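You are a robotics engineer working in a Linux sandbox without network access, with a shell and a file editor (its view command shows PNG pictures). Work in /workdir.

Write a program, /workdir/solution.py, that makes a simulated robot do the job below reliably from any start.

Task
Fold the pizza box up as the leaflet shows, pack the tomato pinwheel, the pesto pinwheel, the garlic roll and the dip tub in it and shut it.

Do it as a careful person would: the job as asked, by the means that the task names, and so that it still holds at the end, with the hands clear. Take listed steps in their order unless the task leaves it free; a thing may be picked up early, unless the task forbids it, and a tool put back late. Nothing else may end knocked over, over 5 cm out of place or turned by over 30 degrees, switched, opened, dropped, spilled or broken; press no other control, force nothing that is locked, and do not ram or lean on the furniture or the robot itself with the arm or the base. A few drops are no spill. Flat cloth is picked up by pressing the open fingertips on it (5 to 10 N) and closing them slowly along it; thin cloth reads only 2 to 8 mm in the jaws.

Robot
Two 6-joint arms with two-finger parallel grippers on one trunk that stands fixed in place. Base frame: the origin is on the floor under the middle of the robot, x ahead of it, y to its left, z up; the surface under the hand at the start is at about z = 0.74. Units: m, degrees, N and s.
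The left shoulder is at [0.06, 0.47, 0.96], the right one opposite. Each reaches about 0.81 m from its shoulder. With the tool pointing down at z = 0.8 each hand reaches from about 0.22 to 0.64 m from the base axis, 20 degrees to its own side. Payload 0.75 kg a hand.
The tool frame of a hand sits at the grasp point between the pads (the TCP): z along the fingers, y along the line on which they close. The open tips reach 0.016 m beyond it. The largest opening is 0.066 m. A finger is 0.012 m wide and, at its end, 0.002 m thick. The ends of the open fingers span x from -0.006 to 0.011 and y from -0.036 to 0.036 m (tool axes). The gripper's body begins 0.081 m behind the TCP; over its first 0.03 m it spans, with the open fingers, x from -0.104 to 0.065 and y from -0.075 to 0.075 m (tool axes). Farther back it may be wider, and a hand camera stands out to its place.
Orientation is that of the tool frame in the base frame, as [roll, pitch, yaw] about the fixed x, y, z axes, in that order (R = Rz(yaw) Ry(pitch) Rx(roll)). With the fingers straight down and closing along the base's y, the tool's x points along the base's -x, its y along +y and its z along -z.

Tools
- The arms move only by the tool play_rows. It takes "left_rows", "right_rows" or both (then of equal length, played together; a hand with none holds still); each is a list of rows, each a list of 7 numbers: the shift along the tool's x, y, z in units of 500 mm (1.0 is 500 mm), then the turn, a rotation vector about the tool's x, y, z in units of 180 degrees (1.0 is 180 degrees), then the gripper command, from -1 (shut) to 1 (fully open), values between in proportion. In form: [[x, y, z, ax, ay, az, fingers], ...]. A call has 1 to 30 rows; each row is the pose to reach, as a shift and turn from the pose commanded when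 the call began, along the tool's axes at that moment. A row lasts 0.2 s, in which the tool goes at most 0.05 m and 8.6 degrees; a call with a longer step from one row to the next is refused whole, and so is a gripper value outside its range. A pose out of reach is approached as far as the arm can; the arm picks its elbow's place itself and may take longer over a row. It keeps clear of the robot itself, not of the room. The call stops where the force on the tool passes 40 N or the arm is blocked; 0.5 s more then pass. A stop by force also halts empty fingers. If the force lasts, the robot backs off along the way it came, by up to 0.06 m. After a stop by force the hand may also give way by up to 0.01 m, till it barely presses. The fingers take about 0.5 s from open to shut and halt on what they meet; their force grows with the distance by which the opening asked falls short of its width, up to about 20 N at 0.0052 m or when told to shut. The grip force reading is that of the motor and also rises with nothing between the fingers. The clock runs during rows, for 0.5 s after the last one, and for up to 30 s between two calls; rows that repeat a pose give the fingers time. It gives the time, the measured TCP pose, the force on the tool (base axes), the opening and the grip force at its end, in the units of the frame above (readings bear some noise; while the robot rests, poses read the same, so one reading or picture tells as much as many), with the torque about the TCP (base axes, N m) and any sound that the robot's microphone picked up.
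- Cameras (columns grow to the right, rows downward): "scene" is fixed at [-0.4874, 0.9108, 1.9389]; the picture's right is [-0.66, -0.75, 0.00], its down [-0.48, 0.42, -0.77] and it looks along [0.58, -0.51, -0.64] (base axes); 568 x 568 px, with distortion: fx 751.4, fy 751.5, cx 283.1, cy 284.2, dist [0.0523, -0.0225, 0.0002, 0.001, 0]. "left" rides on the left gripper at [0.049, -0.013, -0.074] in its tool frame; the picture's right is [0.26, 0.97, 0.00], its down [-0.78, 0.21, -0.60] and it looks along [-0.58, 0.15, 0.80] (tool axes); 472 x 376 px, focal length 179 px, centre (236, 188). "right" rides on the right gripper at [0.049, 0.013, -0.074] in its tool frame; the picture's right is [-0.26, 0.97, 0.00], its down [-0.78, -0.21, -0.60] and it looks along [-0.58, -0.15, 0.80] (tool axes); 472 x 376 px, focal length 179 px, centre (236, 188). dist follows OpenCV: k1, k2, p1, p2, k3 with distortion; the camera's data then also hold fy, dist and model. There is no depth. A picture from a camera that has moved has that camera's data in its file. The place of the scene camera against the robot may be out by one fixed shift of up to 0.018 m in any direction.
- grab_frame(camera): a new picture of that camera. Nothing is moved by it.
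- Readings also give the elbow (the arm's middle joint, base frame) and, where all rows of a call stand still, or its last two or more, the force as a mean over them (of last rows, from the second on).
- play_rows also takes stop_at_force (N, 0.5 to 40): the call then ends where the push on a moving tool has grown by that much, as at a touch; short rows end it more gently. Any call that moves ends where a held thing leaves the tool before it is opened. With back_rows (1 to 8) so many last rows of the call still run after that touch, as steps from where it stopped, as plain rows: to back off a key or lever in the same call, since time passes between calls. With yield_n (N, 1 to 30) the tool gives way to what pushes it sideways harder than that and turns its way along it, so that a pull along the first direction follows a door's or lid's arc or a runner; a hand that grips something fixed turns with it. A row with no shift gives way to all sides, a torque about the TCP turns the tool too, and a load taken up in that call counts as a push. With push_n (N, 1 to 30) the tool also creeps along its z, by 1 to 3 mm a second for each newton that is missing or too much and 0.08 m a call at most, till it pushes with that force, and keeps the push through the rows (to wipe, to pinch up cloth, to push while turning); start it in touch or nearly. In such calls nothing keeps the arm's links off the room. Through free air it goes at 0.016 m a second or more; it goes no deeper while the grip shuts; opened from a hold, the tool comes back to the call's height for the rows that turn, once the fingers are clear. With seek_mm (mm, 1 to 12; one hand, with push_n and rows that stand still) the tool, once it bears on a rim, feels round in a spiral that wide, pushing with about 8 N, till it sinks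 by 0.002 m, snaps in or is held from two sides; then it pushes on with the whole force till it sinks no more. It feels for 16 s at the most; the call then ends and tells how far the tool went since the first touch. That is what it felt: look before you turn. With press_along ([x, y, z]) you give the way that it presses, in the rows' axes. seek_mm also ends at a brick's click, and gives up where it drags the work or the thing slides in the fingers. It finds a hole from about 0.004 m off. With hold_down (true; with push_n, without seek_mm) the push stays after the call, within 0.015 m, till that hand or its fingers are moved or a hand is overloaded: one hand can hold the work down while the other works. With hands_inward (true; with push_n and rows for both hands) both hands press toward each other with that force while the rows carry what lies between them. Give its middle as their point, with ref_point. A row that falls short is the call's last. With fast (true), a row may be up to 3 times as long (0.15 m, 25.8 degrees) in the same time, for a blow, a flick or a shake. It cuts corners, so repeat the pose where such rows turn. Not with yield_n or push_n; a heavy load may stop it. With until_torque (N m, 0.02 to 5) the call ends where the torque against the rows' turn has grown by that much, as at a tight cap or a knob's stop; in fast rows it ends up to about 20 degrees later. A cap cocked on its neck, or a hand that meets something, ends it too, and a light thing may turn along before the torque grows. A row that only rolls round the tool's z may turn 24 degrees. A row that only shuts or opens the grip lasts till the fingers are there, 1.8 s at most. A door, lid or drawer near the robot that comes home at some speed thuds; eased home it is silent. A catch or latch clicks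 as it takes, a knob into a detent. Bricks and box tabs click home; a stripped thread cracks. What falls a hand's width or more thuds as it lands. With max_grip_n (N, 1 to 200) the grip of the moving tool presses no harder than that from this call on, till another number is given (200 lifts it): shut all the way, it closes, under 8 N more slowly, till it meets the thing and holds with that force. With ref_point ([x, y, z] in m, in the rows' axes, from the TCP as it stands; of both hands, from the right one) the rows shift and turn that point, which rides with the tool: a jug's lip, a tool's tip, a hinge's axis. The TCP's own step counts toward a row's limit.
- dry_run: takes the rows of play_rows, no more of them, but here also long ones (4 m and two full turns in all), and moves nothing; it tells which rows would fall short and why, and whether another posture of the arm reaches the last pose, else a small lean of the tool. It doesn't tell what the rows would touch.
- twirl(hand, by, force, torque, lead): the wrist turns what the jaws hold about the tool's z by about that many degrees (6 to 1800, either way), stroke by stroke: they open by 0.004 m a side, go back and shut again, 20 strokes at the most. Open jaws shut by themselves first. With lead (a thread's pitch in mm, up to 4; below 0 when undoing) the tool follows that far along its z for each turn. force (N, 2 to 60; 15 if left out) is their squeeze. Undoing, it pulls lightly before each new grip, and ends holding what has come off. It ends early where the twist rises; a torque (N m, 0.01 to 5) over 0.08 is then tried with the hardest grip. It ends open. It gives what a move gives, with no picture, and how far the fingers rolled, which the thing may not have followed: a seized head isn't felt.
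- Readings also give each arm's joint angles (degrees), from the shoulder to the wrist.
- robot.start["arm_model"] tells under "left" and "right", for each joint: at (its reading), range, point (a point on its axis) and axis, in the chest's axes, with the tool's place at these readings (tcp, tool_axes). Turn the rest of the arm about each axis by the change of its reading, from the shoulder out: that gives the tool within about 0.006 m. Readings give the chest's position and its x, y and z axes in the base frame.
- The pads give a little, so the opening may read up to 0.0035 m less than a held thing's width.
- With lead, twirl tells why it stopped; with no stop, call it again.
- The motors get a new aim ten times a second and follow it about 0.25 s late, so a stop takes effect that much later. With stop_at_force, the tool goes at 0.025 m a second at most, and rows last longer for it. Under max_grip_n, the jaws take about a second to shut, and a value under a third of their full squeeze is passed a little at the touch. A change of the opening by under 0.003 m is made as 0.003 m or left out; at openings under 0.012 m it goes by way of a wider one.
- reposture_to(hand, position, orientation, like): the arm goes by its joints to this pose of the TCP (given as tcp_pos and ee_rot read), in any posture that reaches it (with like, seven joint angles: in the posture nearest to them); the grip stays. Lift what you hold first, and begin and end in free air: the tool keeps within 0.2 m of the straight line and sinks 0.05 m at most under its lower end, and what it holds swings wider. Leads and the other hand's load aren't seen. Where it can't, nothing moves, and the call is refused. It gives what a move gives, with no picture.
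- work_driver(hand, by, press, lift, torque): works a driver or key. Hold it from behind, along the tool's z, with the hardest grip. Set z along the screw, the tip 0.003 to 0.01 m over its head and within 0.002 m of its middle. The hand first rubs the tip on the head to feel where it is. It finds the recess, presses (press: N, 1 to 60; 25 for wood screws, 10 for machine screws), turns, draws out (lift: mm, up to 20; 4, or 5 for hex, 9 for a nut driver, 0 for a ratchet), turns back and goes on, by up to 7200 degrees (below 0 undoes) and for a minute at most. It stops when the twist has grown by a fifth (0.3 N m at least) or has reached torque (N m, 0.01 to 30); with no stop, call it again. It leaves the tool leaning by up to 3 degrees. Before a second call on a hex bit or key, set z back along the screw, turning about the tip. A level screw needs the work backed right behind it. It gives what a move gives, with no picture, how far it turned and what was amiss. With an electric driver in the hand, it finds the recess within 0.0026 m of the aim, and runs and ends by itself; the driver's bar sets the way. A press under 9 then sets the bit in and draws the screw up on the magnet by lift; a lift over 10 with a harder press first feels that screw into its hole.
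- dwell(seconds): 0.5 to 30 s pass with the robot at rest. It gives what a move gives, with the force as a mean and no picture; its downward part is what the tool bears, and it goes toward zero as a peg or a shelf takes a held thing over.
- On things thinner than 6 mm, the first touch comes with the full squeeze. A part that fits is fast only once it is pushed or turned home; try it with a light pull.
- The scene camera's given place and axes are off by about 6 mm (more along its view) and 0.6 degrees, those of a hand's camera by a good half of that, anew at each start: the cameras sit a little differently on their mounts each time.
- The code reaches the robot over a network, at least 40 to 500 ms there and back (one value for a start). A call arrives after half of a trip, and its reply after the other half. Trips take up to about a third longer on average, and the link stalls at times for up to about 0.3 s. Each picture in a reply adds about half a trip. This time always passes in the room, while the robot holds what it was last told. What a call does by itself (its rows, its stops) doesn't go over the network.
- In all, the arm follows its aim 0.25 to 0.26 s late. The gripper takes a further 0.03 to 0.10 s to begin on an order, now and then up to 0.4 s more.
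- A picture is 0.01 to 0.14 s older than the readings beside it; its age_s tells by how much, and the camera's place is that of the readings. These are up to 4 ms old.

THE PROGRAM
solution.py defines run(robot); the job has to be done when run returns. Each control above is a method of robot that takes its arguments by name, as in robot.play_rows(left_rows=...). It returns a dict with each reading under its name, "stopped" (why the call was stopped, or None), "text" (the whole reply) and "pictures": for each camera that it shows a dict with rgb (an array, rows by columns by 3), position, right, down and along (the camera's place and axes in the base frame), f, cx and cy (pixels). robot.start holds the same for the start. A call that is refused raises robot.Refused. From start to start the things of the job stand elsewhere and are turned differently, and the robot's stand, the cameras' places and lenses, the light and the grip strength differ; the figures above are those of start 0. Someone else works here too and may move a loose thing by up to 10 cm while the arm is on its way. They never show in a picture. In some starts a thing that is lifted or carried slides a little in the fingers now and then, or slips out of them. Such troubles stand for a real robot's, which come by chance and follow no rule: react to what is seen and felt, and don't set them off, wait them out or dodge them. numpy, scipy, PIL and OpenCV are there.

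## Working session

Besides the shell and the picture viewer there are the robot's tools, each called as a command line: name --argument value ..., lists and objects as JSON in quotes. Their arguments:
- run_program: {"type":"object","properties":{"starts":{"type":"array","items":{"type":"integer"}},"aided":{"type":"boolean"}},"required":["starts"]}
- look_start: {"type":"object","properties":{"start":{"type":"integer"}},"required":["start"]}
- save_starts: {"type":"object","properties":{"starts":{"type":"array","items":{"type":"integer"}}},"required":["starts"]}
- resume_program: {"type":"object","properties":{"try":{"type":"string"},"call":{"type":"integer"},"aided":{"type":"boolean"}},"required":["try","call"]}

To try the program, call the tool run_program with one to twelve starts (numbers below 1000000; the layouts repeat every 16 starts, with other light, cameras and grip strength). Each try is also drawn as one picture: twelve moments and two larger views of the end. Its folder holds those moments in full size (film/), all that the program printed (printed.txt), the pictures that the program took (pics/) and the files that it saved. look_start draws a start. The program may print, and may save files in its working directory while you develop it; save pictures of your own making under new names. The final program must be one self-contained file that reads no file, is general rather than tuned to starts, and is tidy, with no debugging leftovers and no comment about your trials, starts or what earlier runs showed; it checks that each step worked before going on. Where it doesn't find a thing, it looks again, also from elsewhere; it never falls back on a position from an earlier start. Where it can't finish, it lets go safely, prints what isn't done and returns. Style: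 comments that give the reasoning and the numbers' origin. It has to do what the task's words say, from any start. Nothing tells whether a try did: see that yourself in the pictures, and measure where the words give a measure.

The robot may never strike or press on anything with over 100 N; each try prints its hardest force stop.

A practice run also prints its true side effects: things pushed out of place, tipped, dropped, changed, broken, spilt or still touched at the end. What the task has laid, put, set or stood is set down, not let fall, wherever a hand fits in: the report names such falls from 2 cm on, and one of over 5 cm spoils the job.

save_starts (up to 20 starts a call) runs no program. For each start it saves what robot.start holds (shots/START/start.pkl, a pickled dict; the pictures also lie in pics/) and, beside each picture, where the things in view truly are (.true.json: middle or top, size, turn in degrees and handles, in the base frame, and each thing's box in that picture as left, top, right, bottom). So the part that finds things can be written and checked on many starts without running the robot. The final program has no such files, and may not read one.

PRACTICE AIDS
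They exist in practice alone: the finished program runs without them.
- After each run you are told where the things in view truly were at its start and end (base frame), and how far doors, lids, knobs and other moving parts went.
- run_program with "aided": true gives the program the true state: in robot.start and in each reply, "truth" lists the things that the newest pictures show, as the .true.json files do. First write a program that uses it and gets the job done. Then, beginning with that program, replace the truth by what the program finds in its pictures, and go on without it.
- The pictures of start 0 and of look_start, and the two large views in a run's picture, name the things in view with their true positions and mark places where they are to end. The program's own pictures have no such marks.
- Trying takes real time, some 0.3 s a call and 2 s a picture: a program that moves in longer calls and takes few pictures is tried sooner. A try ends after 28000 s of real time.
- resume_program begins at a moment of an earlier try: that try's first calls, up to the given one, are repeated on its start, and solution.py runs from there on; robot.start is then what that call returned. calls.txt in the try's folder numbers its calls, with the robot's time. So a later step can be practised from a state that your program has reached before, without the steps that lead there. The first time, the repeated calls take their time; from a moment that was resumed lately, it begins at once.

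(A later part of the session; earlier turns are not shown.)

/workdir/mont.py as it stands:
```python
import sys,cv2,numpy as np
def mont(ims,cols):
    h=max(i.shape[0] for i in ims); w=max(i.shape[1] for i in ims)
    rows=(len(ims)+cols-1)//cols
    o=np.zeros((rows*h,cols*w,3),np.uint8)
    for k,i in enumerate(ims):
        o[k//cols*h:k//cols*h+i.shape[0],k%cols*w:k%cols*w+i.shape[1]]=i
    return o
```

View /workdir/v/m.png

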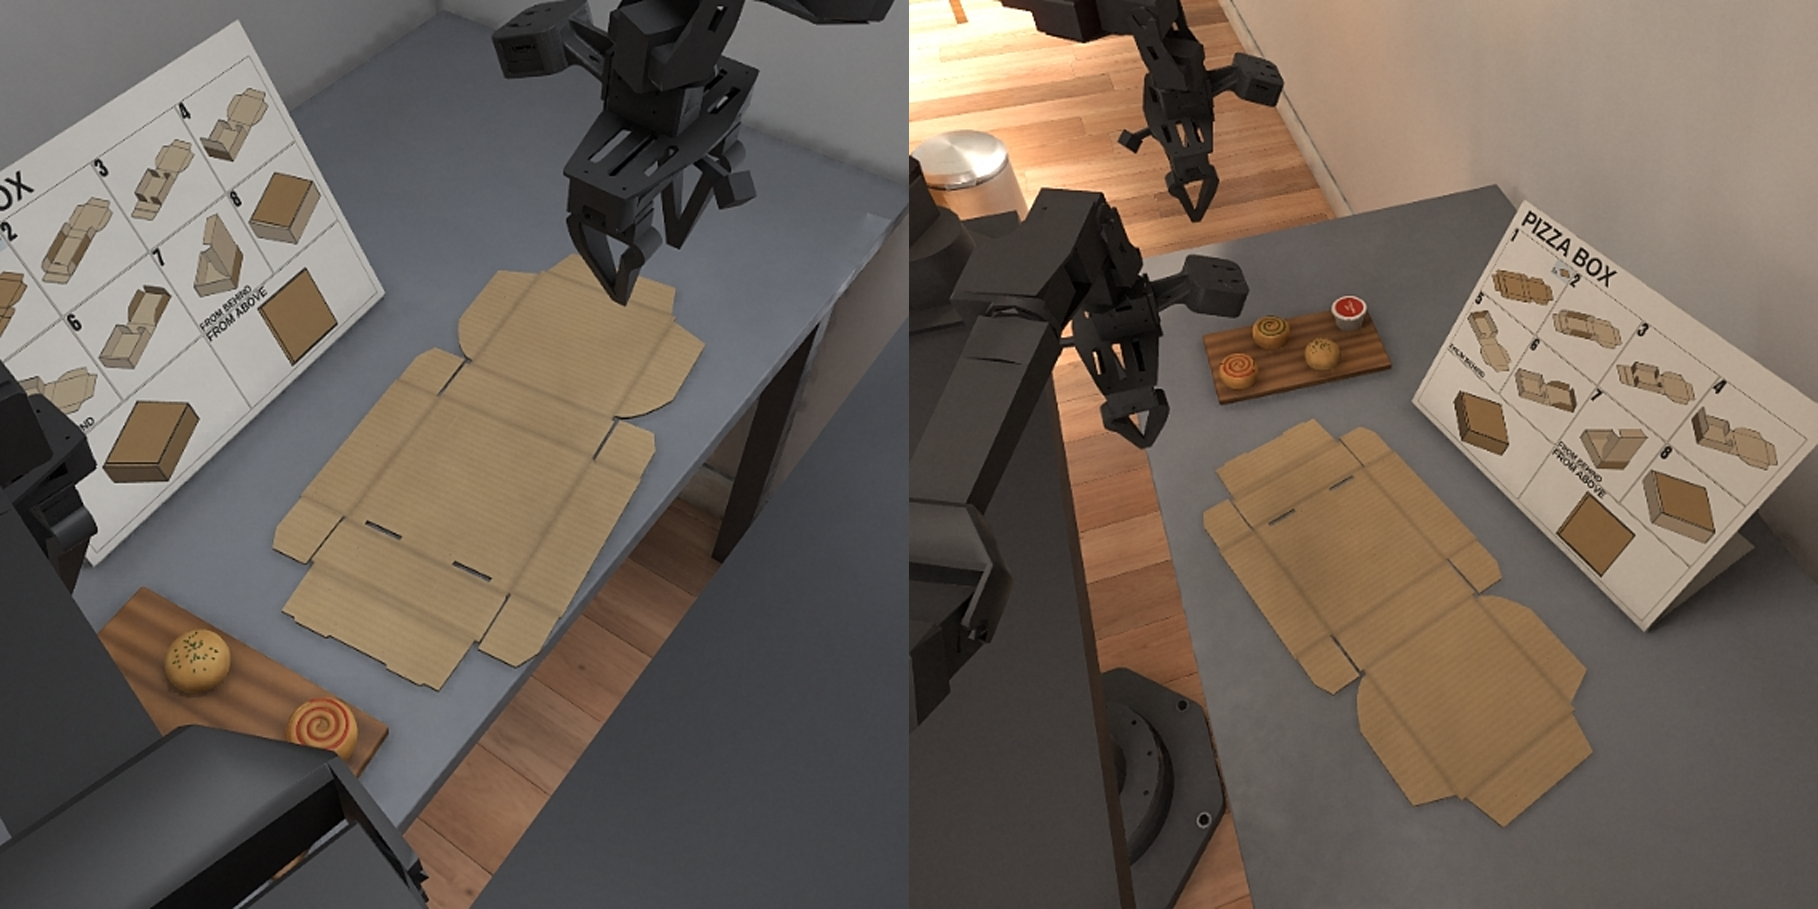

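```bash
cd /workdir; mkdir -p src; cat > src/base0.py <<'E'
import numpy as np, cv2, pickle, time
from scipy.spatial.transform import Rotation as Rot
np.set_printoptions(precision=4, suppress=True, linewidth=200)
def rpy(a): return Rot.from_euler('xyz', a, degrees=True).as_matrix()
def rv(v): return Rot.from_rotvec(v).as_matrix()
def tov(R): return Rot.from_matrix(R).as_rotvec()
def Rz(d): return rv([0,0,np.radians(d)])
def Ry(d): return rv([0,np.radians(d),0])
def Rx(d): return rv([np.radians(d),0,0])
DOWN=np.diag([-1.,1,-1])
LOG=[]
class Dev:
    def __init__(s,robot):
        s.r=robot; s.last=robot.start
        s.cmd={h:s.read(h) for h in('left','right')}
        s.g={h:1.0 for h in('left','right')}
    def read(s,h): return np.array(s.last[h+'_tcp_pos']),rpy(s.last[h+'_ee_rot'])
    def go(s,step=0.04,astep=7,hold=0,**kw):
        T={h:kw.pop(h) for h in('left','right') if h in kw}
        n=1
        for h,t in T.items():
            p,R=s.cmd[h]
            n=max(n,int(np.ceil(np.linalg.norm(t[0]-p)/step)),int(np.ceil(np.degrees(np.linalg.norm(tov(R.T@t[1])))/astep)))
        tr={}
        for h,t in T.items():
            p,R=s.cmd[h]; w=tov(R.T@t[1]); g=t[2] if len(t)>2 else s.g[h]; s.g[h]=g
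            tr[h]=[(p+(t[0]-p)*min(k,n)/n,R@rv(w*min(k,n)/n),g) for k in range(1,n+1+hold)]
        for a in range(0,n+hold,30):
            rows={}
            for h in T:
                p,R=s.cmd[h]
                rows[h+'_rows']=[list(R.T@(q-p)/0.5)+list(tov(R.T@Q)/np.pi)+[g] for q,Q,g in tr[h][a:a+30]]
                s.cmd[h]=tr[h][a:a+30][-1][:2]
            s.last=s.r.play_rows(**rows,**kw)
            s.log('go')
        return s.last
    def log(s,tag):
        d=dict(s.last); d['cmd']=dict(s.cmd); d['tag']=tag; LOG.append(d)
    def grab(s,c):
        s.last2=s.r.grab_frame(camera=c); d=dict(s.last2); d['cmd']=dict(s.cmd); d['tag']='grab'; LOG.append(d); return s.last2
    def show(s,h):
        p,R=s.read(h); q,Q=s.cmd[h]
        print(h,'t',s.last['time'],'cmd',q,'err mm',(p-q)*1000,'rot',np.degrees(tov(R@Q.T)),'F',s.last[h+'_force'],'w',s.last[h+'_grip_width'],s.last['stopped'])
def dump(): pickle.dump(LOG,open('log.pkl','wb'))
E
cat > src/e1.py <<'E'
def run(robot):
    d=Dev(robot)
    t=time.time()
    r=d.go(right=(np.array([0.45,-0.1,0.95]),DOWN),left=(np.array([0.35,0.4,1.0]),DOWN)); print(r['text']); print(r.keys(),r['pictures'].keys(),time.time()-t); d.show('right')
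    r=d.grab('right'); print(r['text'],r.keys()); 
    for y in (-0.08,0.1):
        d.go(right=(np.array([0.56,y,0.93]),Ry(-25)@DOWN)); d.show('right'); d.grab('right')
    d.go(right=(np.array([0.45,-0.1,0.95]),DOWN)); d.show('right'); d.grab('right')
    for k in range(6):
        p,R=d.cmd['right']; d.go(right=(p+[0.002,0,0],R)); d.show('right')
    for k in range(6):
        p,R=d.cmd['right']; d.go(right=(p+[0,0.002,0],R)); d.show('right')
    for k in range(6):
        p,R=d.cmd['right']; d.go(right=(p+[0,0,0.002],R)); d.show('right')
    for k in range(6):
        p,R=d.cmd['right']; d.go(right=(p+[0,0,-0.002],R)); d.show('right')
    d.go(right=(np.array([0.40,-0.02,0.92]),DOWN),left=(np.array([0.40,0.17,0.95]),Rz(-90)@Ry(-55)@DOWN)); d.show('right'); d.show('left'); d.grab('left'); d.grab('scene')
    d.go(right=(np.array([0.40,-0.02,0.92]),Rz(90)@DOWN)); d.grab('left'); d.grab('scene')
    d.go(right=(np.array([0.40,-0.02,0.92]),Rz(90)@DOWN,-1),hold=3); d.grab('left'); d.grab('scene'); d.grab('right')
    dump()
E
cat src/base0.py src/e1.py > solution.py
```

```text
(no output)
```

run_program --starts '[13]' --aided true

```text
start 13: the program ran to its end; ended at 35 s after 42 calls; force stops 0; side effects: none; picture: runs/002_start13/film.png
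truly, at the start (base frame, m): pizza box middle [0.416, -0.017, 0.741], turned -172.0 degrees; tomato pinwheel middle [0.354, 0.251, 0.764], turned -53.0 degrees; pizza box inside top [0.416, -0.019, 0.743], turned -172.0 degrees; pesto pinwheel middle [0.406, 0.321, 0.764], turned 77.0 degrees; garlic roll middle [0.473, 0.264, 0.767], turned -83.0 degrees; dip tub middle [0.523, 0.335, 0.767], turned -83.0 degrees; serving board middle [0.437, 0.293, 0.746], turned -83.0 degrees; pizza box right side middle [0.31, -0.032, 0.741], turned to 0.0 degrees (shut 90.0, open 0.0); pizza box right front ear middle [0.294, 0.079, 0.741], turned to -0.0 degrees (shut 90.0, open 0.0); pizza box right back ear middle [0.327, -0.142, 0.741], turned to 0.0 degrees (shut 90.0, open 0.0); pizza box front wall middle [0.399, 0.094, 0.741], turned to -0.0 degrees (shut 90.0, open 0.0); pizza box back wall middle [0.432, -0.127, 0.741], turned to -0.0 degrees (shut 90.0, open 0.0); pizza box wall top middle [0.395, 0.122, 0.741], turned to -0.0 degrees (shut 90.0, open 0.0); pizza box inner wall middle [0.391, 0.149, 0.741], turned to 0.0 degrees (shut 90.0, open 0.0); pizza box right lid wing middle [0.353, -0.25, 0.741], turned to 0.0 degrees (shut 90.0, open 0.0); pizza box left side middle [0.521, -0.001, 0.741], turned to 0.0 degrees (shut 90.0, open 0.0)
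truly, at the end (base frame, m): pizza box middle [0.416, -0.017, 0.741], turned -172.0 degrees; pizza box inside top [0.416, -0.019, 0.743], turned -172.0 degrees; garlic roll middle [0.473, 0.264, 0.767], turned -83.0 degrees; dip tub middle [0.523, 0.335, 0.767], turned -83.0 degrees; pizza box back wall middle [0.432, -0.127, 0.741], turned to -0.0 degrees (shut 90.0, open 0.0); pizza box lid middle [0.447, -0.233, 0.741], turned to 0.0 degrees (shut 90.0, open 0.0); pizza box right back ear middle [0.327, -0.142, 0.741], turned to 0.0 degrees (shut 90.0, open 0.0); pizza box right lid wing middle [0.353, -0.25, 0.741], turned to 0.0 degrees (shut 90.0, open 0.0); pizza box inner wall middle [0.391, 0.149, 0.741], turned to 0.0 degrees (shut 90.0, open 0.0); pizza box wall top middle [0.395, 0.122, 0.741], turned to -0.0 degrees (shut 90.0, open 0.0); pizza box front wall middle [0.399, 0.094, 0.741], turned to -0.0 degrees (shut 90.0, open 0.0); pizza box left back ear middle [0.537, -0.111, 0.741], turned to 0.0 degrees (shut 90.0, open 0.0); pizza box left lid wing middle [0.543, -0.222, 0.741], turned to 0.0 degrees (shut 90.0, open 0.0); serving board middle [0.437, 0.293, 0.746], turned -83.0 degrees; pizza box left front ear middle [0.505, 0.11, 0.741], turned to -0.0 degrees (shut 90.0, open 0.0); pizza box right side middle [0.31, -0.032, 0.741], turned to 0.0 degrees (shut 90.0, open 0.0)
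truly, parts that move: pizza box right side turns from 90 (shut) to 0 (open) degrees: 0 at the start, 0 to 0 on the way, 0 at the end; pizza box right front ear turns from 90 (shut) to 0 (open) degrees: -0 at the start, -0 to -0 on the way, -0 at the end; pizza box right back ear turns from 90 (shut) to 0 (open) degrees: 0 at the start, 0 to 0 on the way, 0 at the end; pizza box front wall turns from 90 (shut) to 0 (open) degrees: -0 at the start, -0 to -0 on the way, -0 at the end; pizza box back wall turns from 90 (shut) to 0 (open) degrees: -0 at the start, -0 to -0 on the way, -0 at the end; pizza box wall top turns from 90 (shut) to 0 (open) degrees: -0 at the start, -0 to -0 on the way, -0 at the end; pizza box inner wall turns from 90 (shut) to 0 (open) degrees: 0 at the start, 0 to 0 on the way, 0 at the end; pizza box right lid wing turns from 90 (shut) to 0 (open) degrees: 0 at the start, 0 to 0 on the way, 0 at the end
 -1.4] w 0.0661 None
right t 13.2 cmd [ 0.462 -0.096  0.95 ] err mm [  -1.8 -158.     2. ] rot [0.7998 0.1014 0.1993] F [-8.1, -5.2, -1.6] w 0.0661 None
right t 13.9 cmd [ 0.462 -0.094  0.95 ] err mm [  -1.9 -157.5    1.4] rot [0.7997 0.1021 0.2993] F [-8.3, -4.4, -2.1] w 0.0661 None
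right t 14.7 cmd [ 0.462 -0.092  0.95 ] err mm [  -1.2 -157.6    2.1] rot [0.7997 0.1021 0.2993] F [-7.1, -4.9, -2.5] w 0.0661 None
right t 15.5 cmd [ 0.462 -0.09   0.95 ] err mm [  -1.3 -158.2    2.5] rot [0.7997 0.1021 0.2993] F [-8.9, -4.6, -2.8] w 0.0661 None
right t 16.3 cmd [ 0.462 -0.088  0.95 ] err mm [  -1.3 -158.2    2.2] rot [0.7997 0.1021 0.2993] F [-9.2, -5.7, -2.3] w 0.0661 None
right t 17.1 cmd [ 0.462 -0.088  0.952] err mm [  -1.2 -158.     0.7] rot [0.7997 0.1021 0.2993] F [-8.4, -3.7, -1.9] w 0.0661 None
right t 17.9 cmd [ 0.462 -0.088  0.954] err mm [  -1.2 -158.2    0.2] rot [0.6992 0.3018 0.2982] F [-6.9, -4.0, -1.9] w 0.0661 None
right t 18.7 cmd [ 0.462 -0.088  0.956] err mm [  -1.8 -158.2   -0.2] rot [0.6987 0.5018 0.2969] F [-7.2, -4.5, -2.8] w 0.0661 None
right t 19.4 cmd [ 0.462 -0.088  0.958] err mm [  -2.1 -158.3   -1.9] rot [0.5984 0.6016 0.2969] F [-6.5, -3.4, -2.5] w 0.0661 None
right t 20.2 cmd [ 0.462 -0.088  0.96 ] err mm [  -1.2 -157.8   -1.6] rot [0.5991 0.501  0.1974] F [-5.1, -3.4, -2.2] w 0.0661 None
right t 21.0 cmd [ 0.462 -0.088  0.962] err mm [  -1.4 -157.8   -2.2] rot [0.5984 0.6016 0.2969] F [-5.6, -4.2, -2.3] w 0.0661 None
right t 21.8 cmd [ 0.462 -0.088  0.96 ] err mm [  -1.3 -157.7    0.1] rot [0.5984 0.6016 0.2969] F [-2.4, -1.9, -0.5] w 0.0661 None
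right t 22.6 cmd [ 0.462 -0.088  0.958] err mm [  -0.4 -157.2    2. ] rot [0.6992 0.3018 0.2982] F [0.3, -1.3, 1.9] w 0.0661 None
right t 23.4 cmd [ 0.462 -0.088  0.956] err mm [   0.5 -156.8    3.8] rot [0.8997 0.1024 0.2992] F [1.2, 0.1, 2.2] w 0.0661 None
right t 24.2 cmd [ 0.462 -0.088  0.954] err mm [   0.4 -156.8    4.7] rot [0.9    0.0016 0.2   ] F [2.8, 0.4, 3.4] w 0.0661 None
right t 24.9 cmd [ 0.462 -0.088  0.952] err mm [   0.1 -156.4    4.9] rot [0.9    0.0016 0.2   ] F [1.6, 0.7, 2.4] w 0.0661 None
right t 25.8 cmd [ 0.462 -0.088  0.95 ] err mm [   0.2 -156.3    5.8] rot [ 1.0002 -0.0983  0.2009] F [1.4, 0.6, 3.3] w 0.0661 None
right t 29.3 cmd [ 0.4  -0.02  0.92] err mm [   1.1 -156.1    2.1] rot [0.5995 0.301  0.1984] F [2.7, 2.6, 1.4] w 0.0661 None
left t 29.3 cmd [0.4  0.17 0.95] err mm [-1.7  3.5  1. ] rot [ 0.6005 -0.1718  0.5448] F [-6.3, 2.7, 0.2] w 0.0661 None
```

```bash
cd /workdir; ls runs/* runs/*/pics; head -70 runs/002_start13/printed.txt | cut -c1-600; head -20 runs/002_start13/calls.txt
```

```text
runs/002_start13:
calls.txt
film
film.png
log.pkl
pics
printed.txt
solution.py

runs/002_start13/pics:
000_left.json
000_left.png
000_right.json
000_right.png
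000_scene.json
000_scene.png
002_right.json
002_right.png
004_right.json
004_right.png
006_right.json
006_right.png
009_right.json
009_right.png
039_left.json
039_left.png
040_scene.json
040_scene.png
042_left.json
042_left.png
043_scene.json
043_scene.png
045_left.json
045_left.png
046_scene.json
046_scene.png
047_right.json
047_right.png
time: 2.0
left_tcp_pos: [0.3522, 0.3997, 0.9979]
left_ee_rot: [179.8, -1.0, 179.9]
left_force: [6.7, -2.0, 1.8]
left_torque: [0.02, 0.22, -0.02]
left_grip_width: 0.0661
left_grip_force: 0.1
left_joint angles: [13.6, -9.0, 0.0, 112.1, 0.0, 78.0, 13.4]
left_elbow: [0.072, 0.4672, 1.2661]
right_tcp_pos: [0.4475, -0.1005, 0.9541]
right_ee_rot: [179.9, -0.1, 179.9]
right_force: [-9.3, -8.6, -2.0]
right_torque: [-0.15, 0.1, -0.01]
right_grip_width: 0.0661
right_grip_force: 0.0
right_joint angles: [43.6, 39.2, 0.0, 51.0, 0.2, 89.9, 43.7]
right_elbow: [0.2308, -0.308, 1.1549]
left joints allow a turn about the tool's z of: [180.0, -160.0]
right joints allow a turn about the tool's z of: [130.0, -210.0]
chest position: [-0.0001, 0.0, 0.9599]
chest axes: [[1.0, 0.0, 0.0], [0.0, 1.0, 0.0], [0.0, 0.0, 1.0]]
dict_keys(['stopped', 'text', 'time', 'left_tcp_pos', 'left_ee_rot', 'left_force', 'left_torque', 'left_grip_width', 'left_grip_force', 'left_joint angles', 'left_elbow', 'right_tcp_pos', 'right_ee_rot', 'right_force', 'right_torque', 'right_grip_width', 'right_grip_force', 'right_joint angles', 'right_elbow', "left joints allow a turn about the tool's z of", "right joints allow a turn about the tool's z of", 'chest position', 'chest axes', 'truth', 'pictures']) dict_keys([]) 0.6198887825012207
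right t 2.0 cmd [ 0.45 -0.1   0.95] err mm [-2.5 -0.5  4.1] rot [ 0.1001  0.0999 -0.1001] F [-9.3, -8.6, -2.0] w 0.0661 None
taken dict_keys(['stopped', 'text', 'taken', 'truth', 'pictures'])
right t 3.5 cmd [ 0.56 -0.08  0.93] err mm [-4.8  0.4  3.6] rot [0.6375 0.8994 0.1908] F [-10.5, -9.9, -1.4] w 0.0661 None
right t 4.6 cmd [0.56 0.1  0.93] err mm [  -0.5 -155.9    3.6] rot [ 0.7265  0.1968 -0.1632] F [-5.0, -4.8, 1.2] w 0.0661 None
right t 6.7 cmd [ 0.45 -0.1   0.95] err mm [   0.7 -154.4  -11.2] rot [0.0981 1.1002 0.199 ] F [7.8, 3.8, 0.2] w 0.0661 None
right t 7.6 cmd [ 0.452 -0.1    0.95 ] err mm [  -2.8 -156.   -11.5] rot [0.0976 1.4002 0.1988] F [1.4, 2.1, -2.5] w 0.0661 None
right t 8.4 cmd [ 0.454 -0.1    0.95 ] err mm [  -3.7 -156.8  -10. ] rot [0.1977 1.3003 0.1977] F [-2.9, -0.9, -3.4] w 0.0661 None
right t 9.2 cmd [ 0.456 -0.1    0.95 ] err mm [  -4.1 -155.8   -7.3] rot [0.2982 1.0005 0.1974] F [-3.5, -1.8, -3.3] w 0.0661 None
right t 10.0 cmd [ 0.458 -0.1    0.95 ] err mm [  -3.1 -155.6   -3.3] rot [0.5989 0.601  0.1969] F [-6.7, -2.1, -2.7] w 0.0661 None
right t 10.8 cmd [ 0.46 -0.1   0.95] err mm [  -3.4 -155.8   -1.2] rot [0.6993 0.4012 0.1976] F [-6.5, -2.5, -2.7] w 0.0661 None
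right t 11.6 cmd [ 0.462 -0.1    0.95 ] err mm [  -3.8 -155.1    1.1] rot [0.7998 0.1014 0.1993] F [-8.2, -3.6, -2.4] w 0.0661 None
right t 12.3 cmd [ 0.462 -0.098  0.95 ] err mm [  -2.2 -156.5    1.9] rot [0.7998 0.1014 0.1993] F [-8.5, -4.7, -1.4] w 0.0661 None
right t 13.2 cmd [ 0.462 -0.096  0.95 ] err mm [  -1.8 -158.     2. ] rot [0.7998 0.1014 0.1993] F [-8.1, -5.2, -1.6] w 0.0661 None
right t 13.9 cmd [ 0.462 -0.094  0.95 ] err mm [  -1.9 -157.5    1.4] rot [0.7997 0.1021 0.2993] F [-8.3, -4.4, -2.1] w 0.0661 None
right t 14.7 cmd [ 0.462 -0.092  0.95 ] err mm [  -1.2 -157.6    2.1] rot [0.7997 0.1021 0.2993] F [-7.1, -4.9, -2.5] w 0.0661 None
right t 15.5 cmd [ 0.462 -0.09   0.95 ] err mm [  -1.3 -158.2    2.5] rot [0.7997 0.1021 0.2993] F [-8.9, -4.6, -2.8] w 0.0661 None
right t 16.3 cmd [ 0.462 -0.088  0.95 ] err mm [  -1.3 -158.2    2.2] rot [0.7997 0.1021 0.2993] F [-9.2, -5.7, -2.3] w 0.0661 None
right t 17.1 cmd [ 0.462 -0.088  0.952] err mm [  -1.2 -158.     0.7] rot [0.7997 0.1021 0.2993] F [-8.4, -3.7, -1.9] w 0.0661 None
right t 17.9 cmd [ 0.462 -0.088  0.954] err mm [  -1.2 -158.2    0.2] rot [0.6992 0.3018 0.2982] F [-6.9, -4.0, -1.9] w 0.0661 None
right t 18.7 cmd [ 0.462 -0.088  0.956] err mm [  -1.8 -158.2   -0.2] rot [0.6987 0.5018 0.2969] F [-7.2, -4.5, -2.8] w 0.0661 None
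right t 19.4 cmd [ 0.462 -0.088  0.958] err mm [  -2.1 -158.3   -1.9] rot [0.5984 0.6016 0.2969] F [-6.5, -3.4, -2.5] w 0.0661 None
right t 20.2 cmd [ 0.462 -0.088  0.96 ] err mm [  -1.2 -157.8   -1.6] rot [0.5991 0.501  0.1974] F [-5.1, -3.4, -2.2] w 0.0661 None
right t 21.0 cmd [ 0.462 -0.088  0.962] err mm [  -1.4 -157.8   -2.2] rot [0.5984 0.6016 0.2969] F [-5.6, -4.2, -2.3] w 0.0661 None
right t 21.8 cmd [ 0.462 -0.088  0.96 ] err mm [  -1.3 -157.7    0.1] rot [0.5984 0.6016 0.2969] F [-2.4, -1.9, -0.5] w 0.0661 None
right t 22.6 cmd [ 0.462 -0.088  0.958] err mm [  -0.4 -157.2    2. ] rot [0.6992 0.3018 0.2982] F [0.3, -1.3, 1.9] w 0.0661 None
right t 23.4 cmd [ 0.462 -0.088  0.956] err mm [   0.5 -156.8    3.8] rot [0.8997 0.1024 0.2992] F [1.2, 0.1, 2.2] w 0.0661 None
right t 24.2 cmd [ 0.462 -0.088  0.954] err mm [   0.4 -156.8    4.7] rot [0.9    0.0016 0.2   ] F [2.8, 0.4, 3.4] w 0.0661 None
right t 24.9 cmd [ 0.462 -0.088  0.952] err mm [   0.1 -156.4    4.9] rot [0.9    0.0016 0.2   ] F [1.6, 0.7, 2.4] w 0.0661 None
right t 25.8 cmd [ 0.462 -0.088  0.95 ] err mm [   0.2 -156.3    5.8] rot [ 1.0002 -0.0983  0.2009] F [1.4, 0.6, 3.3] w 0.0661 None
right t 29.3 cmd [ 0.4  -0.02  0.92] err mm [   1.1 -156.1    2.1] rot [0.5995 0.301  0.1984] F [2.7, 2.6, 1.4] w 0.0661 None
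left t 29.3 cmd [0.4  0.17 0.95] err mm [-1.7  3.5  1. ] rot [ 0.6005 -0.1718  0.5448] F [-6.3, 2.7, 0.2] w 0.0661 None
1 2.0 s play_rows
2 2.1 s grab_frame
3 3.5 s play_rows
4 3.6 s grab_frame
5 4.6 s play_rows
6 4.7 s grab_frame
7 6.7 s play_rows
8 6.8 s grab_frame
9 7.6 s play_rows
10 8.4 s play_rows
11 9.2 s play_rows
12 10.0 s play_rows
13 10.8 s play_rows
14 11.6 s play_rows
15 12.3 s play_rows
16 13.2 s play_rows
17 13.9 s play_rows
18 14.7 s play_rows
19 15.5 s play_rows
20 16.3 s play_rows
```

View /workdir/runs/002_start13/film.png

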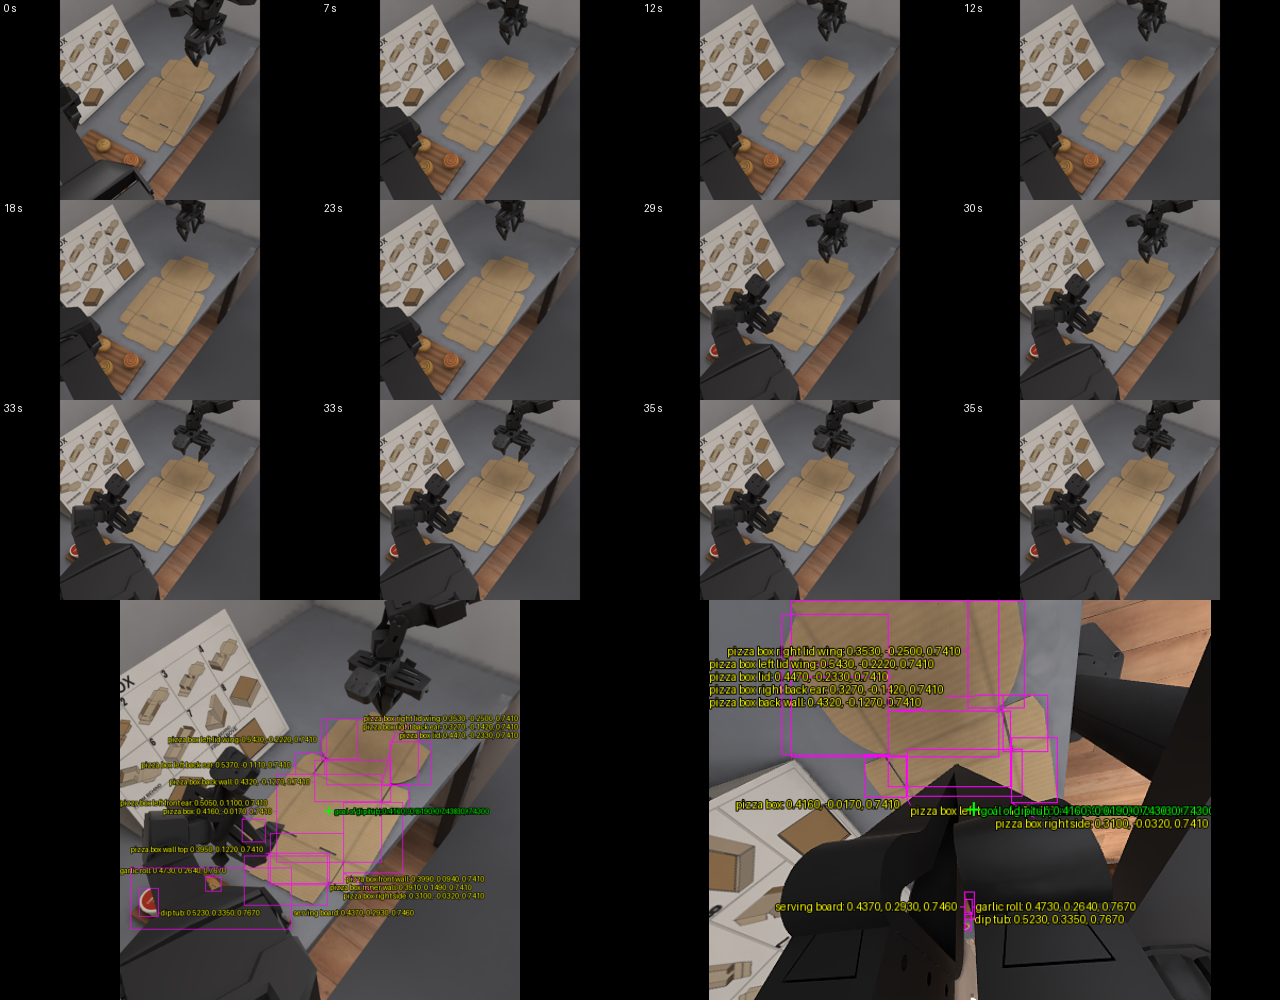

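```bash
cd /workdir; python3 -c "
from mont import *
P='runs/002_start13/pics/'
ims=[cv2.imread(P+f)[::-1,::-1] for f in ['002_right.png','004_right.png','039_left.png','042_left.png']]
cv2.imwrite('v/m.png',mont([cv2.resize(x,None,fx=1.7,fy=1.7,interpolation=cv2.INTER_CUBIC) for x in ims],2))"
```

```text
(no output)
```

View /workdir/v/m.png

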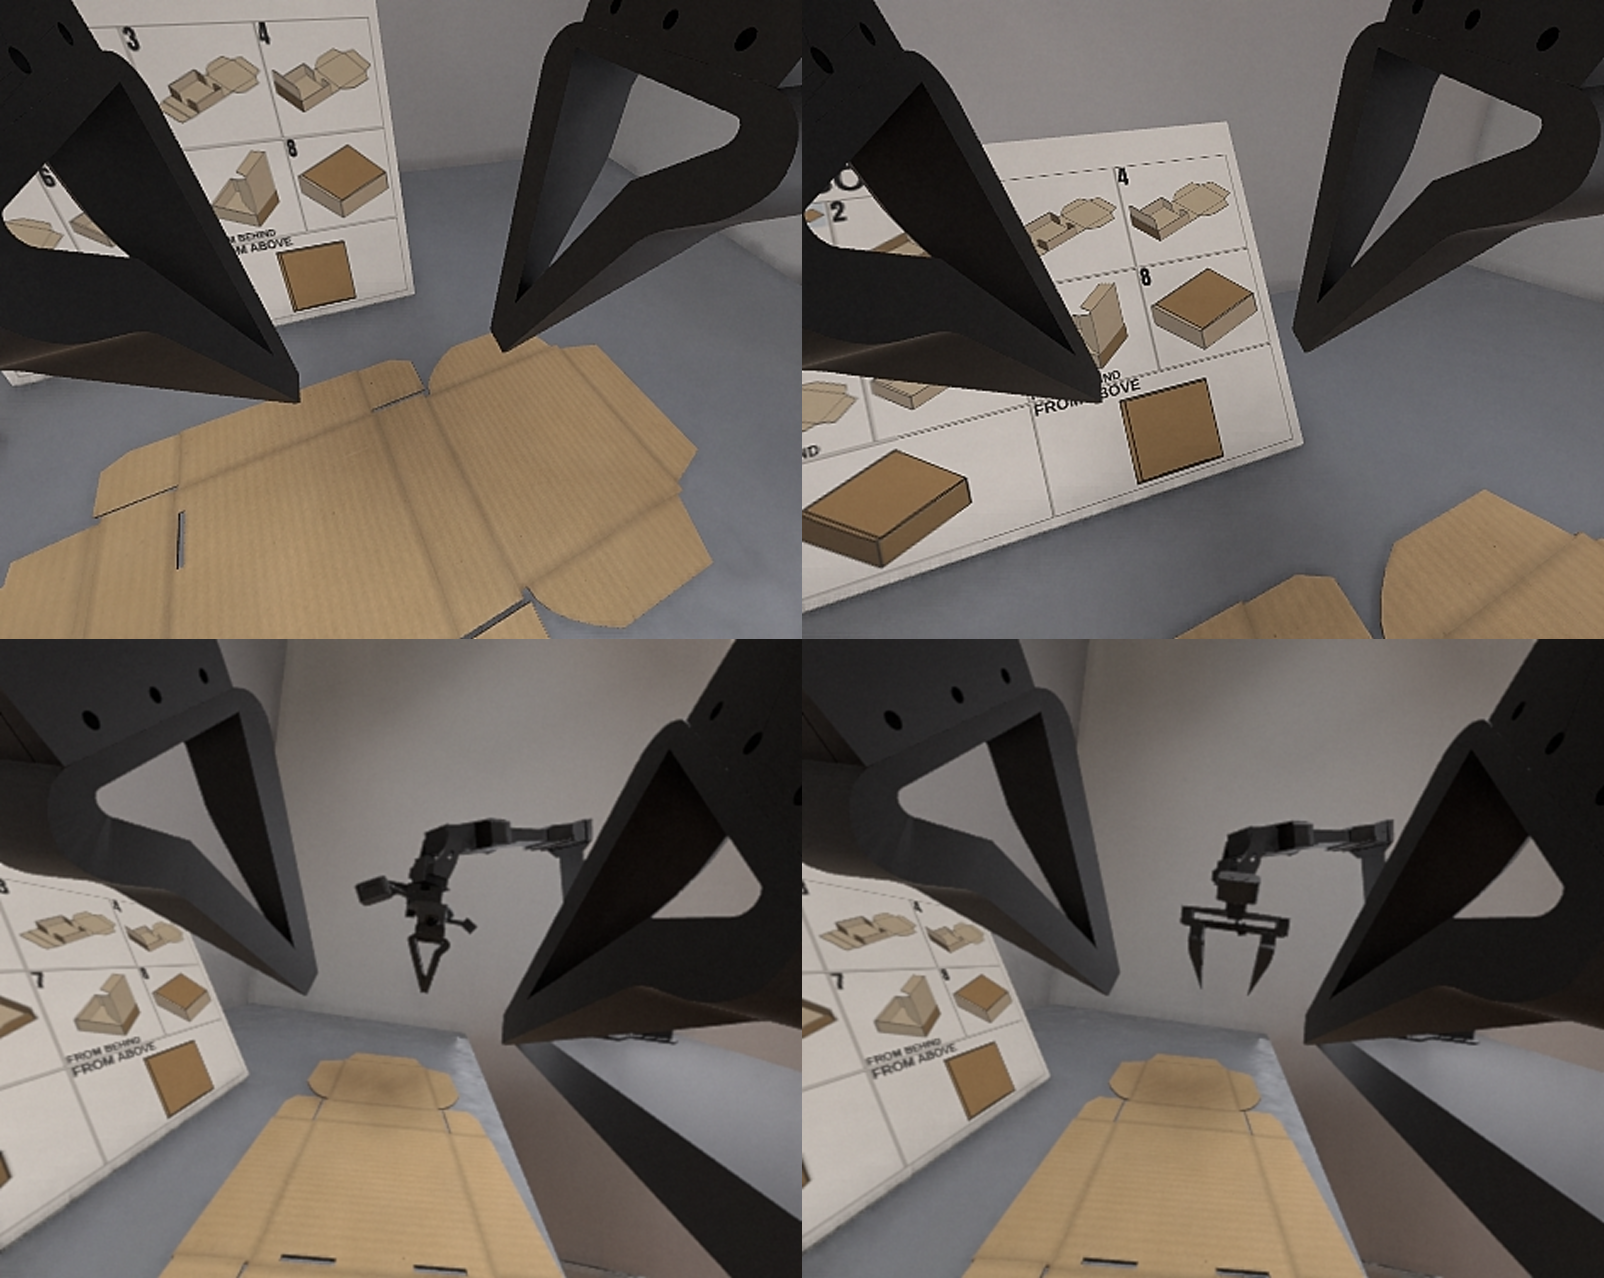

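```bash
cd /workdir; cat > t1.py <<'E'
import pickle,numpy as np
exec(open('src/base0.py').read())
s=pickle.load(open('shots/13/start.pkl','rb'))
L=pickle.load(open('runs/002_start13/log.pkl','rb'))
def fk(m,q):
    R=np.eye(3);t=np.zeros(3)
    for p,a,q0,qq in zip(m['point'],m['axis'],m['at'],q):
        a=np.array(a);
        if not a.any(): continue
        Q=rv(a/np.linalg.norm(a)*np.radians(qq-q0)); p=np.array(p)
        t=t+R@(p-Q@p); R=R@Q
    return R@m['tcp']+t+[0,0,0.96],R@np.array(m['tool_axes']).T
for h in('left','right'):
    m=s['arm_model'][h]
    for d in L[::6]:
        if d['tag']!='go': continue
        p,R=fk(m,d[h+'_joint angles'])
        print(h,(p-d[h+'_tcp_pos'])*1000,np.degrees(tov(R@rpy(d[h+'_ee_rot']).T)),d[h+'_joint angles'])
    print(fk(m,[0]*7))
    # zero-pose points
    R=np.eye(3);t=np.zeros(3)
    for p,a,q0 in zip(m['point'],m['axis'],m['at']):
        a=np.array(a)
        if not a.any(): continue
        print(R@p+t,R@a)
        Q=rv(a/np.linalg.norm(a)*np.radians(0-q0)); p=np.array(p)
        t=t+R@(p-Q@p); R=R@Q
# camera in tool
last=None
for d in L:
    if d['tag']=='go': last=d
    else:
        for c,p in d['pictures'].items():
            if c=='scene': continue
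            R=rpy(last[c+'_ee_rot']); print(c,R.T@(p['position']-last[c+'_tcp_pos']),R.T@p['right'],R.T@p['down'],R.T@p['along'],p['age_s'])
print(L[1]['taken'],L[1]['truth'][:2] if isinstance(L[1]['truth'],list) else L[1]['truth'].keys())
E
python3 t1.py
```

```text
left [-0.3188 -0.3037  0.0759] [ 0.0616  0.0217 -0.05  ] [13.6, -9.0, 0.0, 112.1, 0.0, 78.0, 13.4]
left [-0.2529  0.0497 -0.2135] [-0.0384  0.0219 -0.0482] [13.6, -9.1, 0.0, 112.3, 0.0, 77.9, 13.4]
left [ 0.0674  0.0932 -0.2004] [-0.0616  0.0247  0.0517] [13.6, -9.2, 0.0, 112.4, 0.0, 77.8, 13.4]
left [ 0.08   -0.3991  0.1222] [-0.0852 -0.0724 -0.0484] [13.7, -9.3, 0.0, 112.4, 0.0, 77.8, 13.4]
left [-0.2576  0.0582 -0.06  ] [ 0.0098  0.0046 -0.0711] [13.7, -9.4, 0.0, 112.5, -0.1, 77.8, 13.4]
left [-0.1576  0.0582 -0.36  ] [ 0.1102  0.1042 -0.0724] [13.7, -9.4, 0.0, 112.5, -0.1, 77.8, 13.4]
(array([0.1194, 0.47  , 1.7596]), array([[ 1.    ,  0.0007, -0.0008],
       [-0.0007,  1.    ,  0.    ],
       [ 0.0008, -0.    ,  1.    ]]))
[ 0.06    0.47   -0.0481] [ 0.  0. -1.]
[0.06 0.47 0.  ] [-0.  1.  0.]
[0.1196 0.47   0.3   ] [-0.  1.  0.]
[0.1195 0.47   0.5   ] [ 0.0001 -0.     -1.    ]
[0.1195 0.4699 0.5999] [-0.0001  1.     -0.    ]
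[0.1195 0.47   0.7046] [ 0. -0. -1.]
right [-0.1378  0.2725 -0.0549] [-0.0269  0.0578 -0.0424] [43.6, 39.2, 0.0, 51.0, 0.2, 89.9, 43.7]
right [ 0.3657 -0.1108 -0.0347] [-0.0217 -0.0856  0.001 ] [28.6, 20.5, 0.0, 85.3, 0.6, 75.1, 28.2]
right [ 0.179  -0.19   -0.3831] [-0.0638 -0.0026 -0.0318] [28.0, 20.3, 0.0, 83.7, 0.8, 76.1, 27.6]
right [ 0.3883 -0.0527 -0.2895] [ 0.025  -0.0475 -0.0193] [28.6, 21.3, 0.0, 81.4, 0.8, 77.0, 28.1]
right [-0.2923 -0.0106  0.4006] [-0.0102 -0.0019  0.1055] [28.9, 21.5, 0.0, 79.8, 0.8, 78.9, 28.4]
right [-0.0348 -0.5611 -0.4375] [-0.0735  0.0592 -0.0056] [28.9, 21.6, 0.0, 80.1, 0.8, 78.0, 28.5]
(array([ 0.1194, -0.47  ,  1.7597]), array([[ 1.    , -0.0008, -0.0009],
       [ 0.0007,  1.    , -0.0001],
       [ 0.0009,  0.0001,  1.    ]]))
[ 0.06  -0.47  -0.048] [0. 0. 1.]
[ 0.06 -0.47  0.  ] [-0.  1.  0.]
[ 0.1196 -0.4701  0.3   ] [-0.  1.  0.]
[ 0.1196 -0.47    0.5   ] [ 0.     -0.0001  1.    ]
[ 0.1196 -0.47    0.5999] [0. 1. 0.]
[ 0.1196 -0.47    0.7046] [-0.0001 -0.0001  1.    ]
right [ 0.0491  0.0132 -0.0733] [-0.2582  0.9662  0.0003] [-0.7761 -0.2072 -0.5956] [-0.5754 -0.1541  0.8032] 0.027
right [ 0.0491  0.0133 -0.0733] [-0.2574  0.9663  0.0007] [-0.775  -0.206  -0.5976] [-0.5772 -0.1543  0.8018] 0.039
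right [ 0.0493  0.0129 -0.0736] [-0.2582  0.966   0.0016] [-0.7759 -0.2064 -0.5962] [-0.5756 -0.1552  0.8028] 0.03
right [ 0.0499  0.0122 -0.0733] [-0.2574  0.9664  0.0003] [-0.7771 -0.2067 -0.5943] [-0.5742 -0.1533  0.8042] 0.029
left [ 0.049  -0.0121 -0.0744] [0.2557 0.9668 0.0027] [-0.7745  0.2064 -0.5979] [-0.5785  0.1508  0.8015] 0.054
left [ 0.0489 -0.0129 -0.0747] [0.2559 0.9667 0.0019] [-0.7754  0.2065 -0.5966] [-0.5771  0.1512  0.8026] 0.024
left [ 0.0489 -0.0129 -0.0747] [0.2553 0.9669 0.0022] [-0.7753  0.2062 -0.597 ] [-0.5776  0.1507  0.8023] 0.043
right [ 0.0484  0.0133 -0.0733] [-0.258   0.9661 -0.0009] [-0.7754 -0.2077 -0.5963] [-0.5763 -0.1531  0.8028] 0.027
 [{'name': 'pizza box', 'centre': [0.416, -0.017, 0.741], 'size': [0.163, 0.173, 0.003], 'yaw': -172.0, 'tilt': 0, 'foot_top_z': [0.74, 0.743]}, {'name': 'tomato pinwheel', 'centre': [0.354, 0.251, 0.764], 'size': [0.054, 0.054, 0.024], 'yaw': -53.0, 'tilt': 0, 'foot_top_z': [0.752, 0.776]}]
```

```bash
cd /workdir; cat > t2.py <<'E'
import pickle,numpy as np,json
exec(open('src/base0.py').read())
from mont import mont
def proj(c,P):
    Q=(P-c['position'])@np.array([c['right'],c['down'],c['along']]).T
    x=Q[...,:2]/Q[...,2:]
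    if 'dist' in c:
        k1,k2,p1,p2,k3=c['dist']; r2=(x**2).sum(-1,keepdims=True); a,b=x[...,:1],x[...,1:]
        x=x*(1+k1*r2+k2*r2**2+k3*r2**3)+np.concatenate([2*p1*a*b+p2*(r2+2*a*a),p1*(r2+2*b*b)+2*p2*a*b],-1)
    return x*[c['f'],c.get('fy',c['f'])]+[c['cx'],c['cy']]
s=pickle.load(open('shots/13/start.pkl','rb'))
L=pickle.load(open('runs/002_start13/log.pkl','rb'))
def rect(c,cen,yaw):
    X,Y=np.meshgrid(np.arange(-160,160,.4),np.arange(220,-380,-.4))
    P=np.stack([X,Y,0*X],-1)/1000@Rz(yaw).T+cen
    u=proj(c,P).astype(np.float32)
    im=cv2.remap(c['rgb'][...,::-1],u[...,0],u[...,1],cv2.INTER_CUBIC)
    for x in range(-150,160,50): cv2.line(im,(int((x+160)*2.5),0),(int((x+160)*2.5),12),(0,0,255)); cv2.putText(im,str(x),(int((x+160)*2.5),24),0,.4,(0,0,255))
    for y in range(-350,220,50): cv2.line(im,(0,int((220-y)*2.5)),(12,int((220-y)*2.5)),(0,0,255)); cv2.putText(im,str(y),(14,int((220-y)*2.5)),0,.4,(0,0,255))
    return im
sc=[d['pictures']['scene'] for d in L if 'scene' in d['pictures']]
a=rect(s['pictures']['scene'],[0.416,-0.017,0.743],8)
s6=pickle.load(open('shots/6/start.pkl','rb'))
b=rect(s6['pictures']['scene'],[0.475,-0.066,0.743],16)
cv2.imwrite('v/m.png',mont([a,b],2))
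E
python3 t2.py
```

```text
(no output)
```

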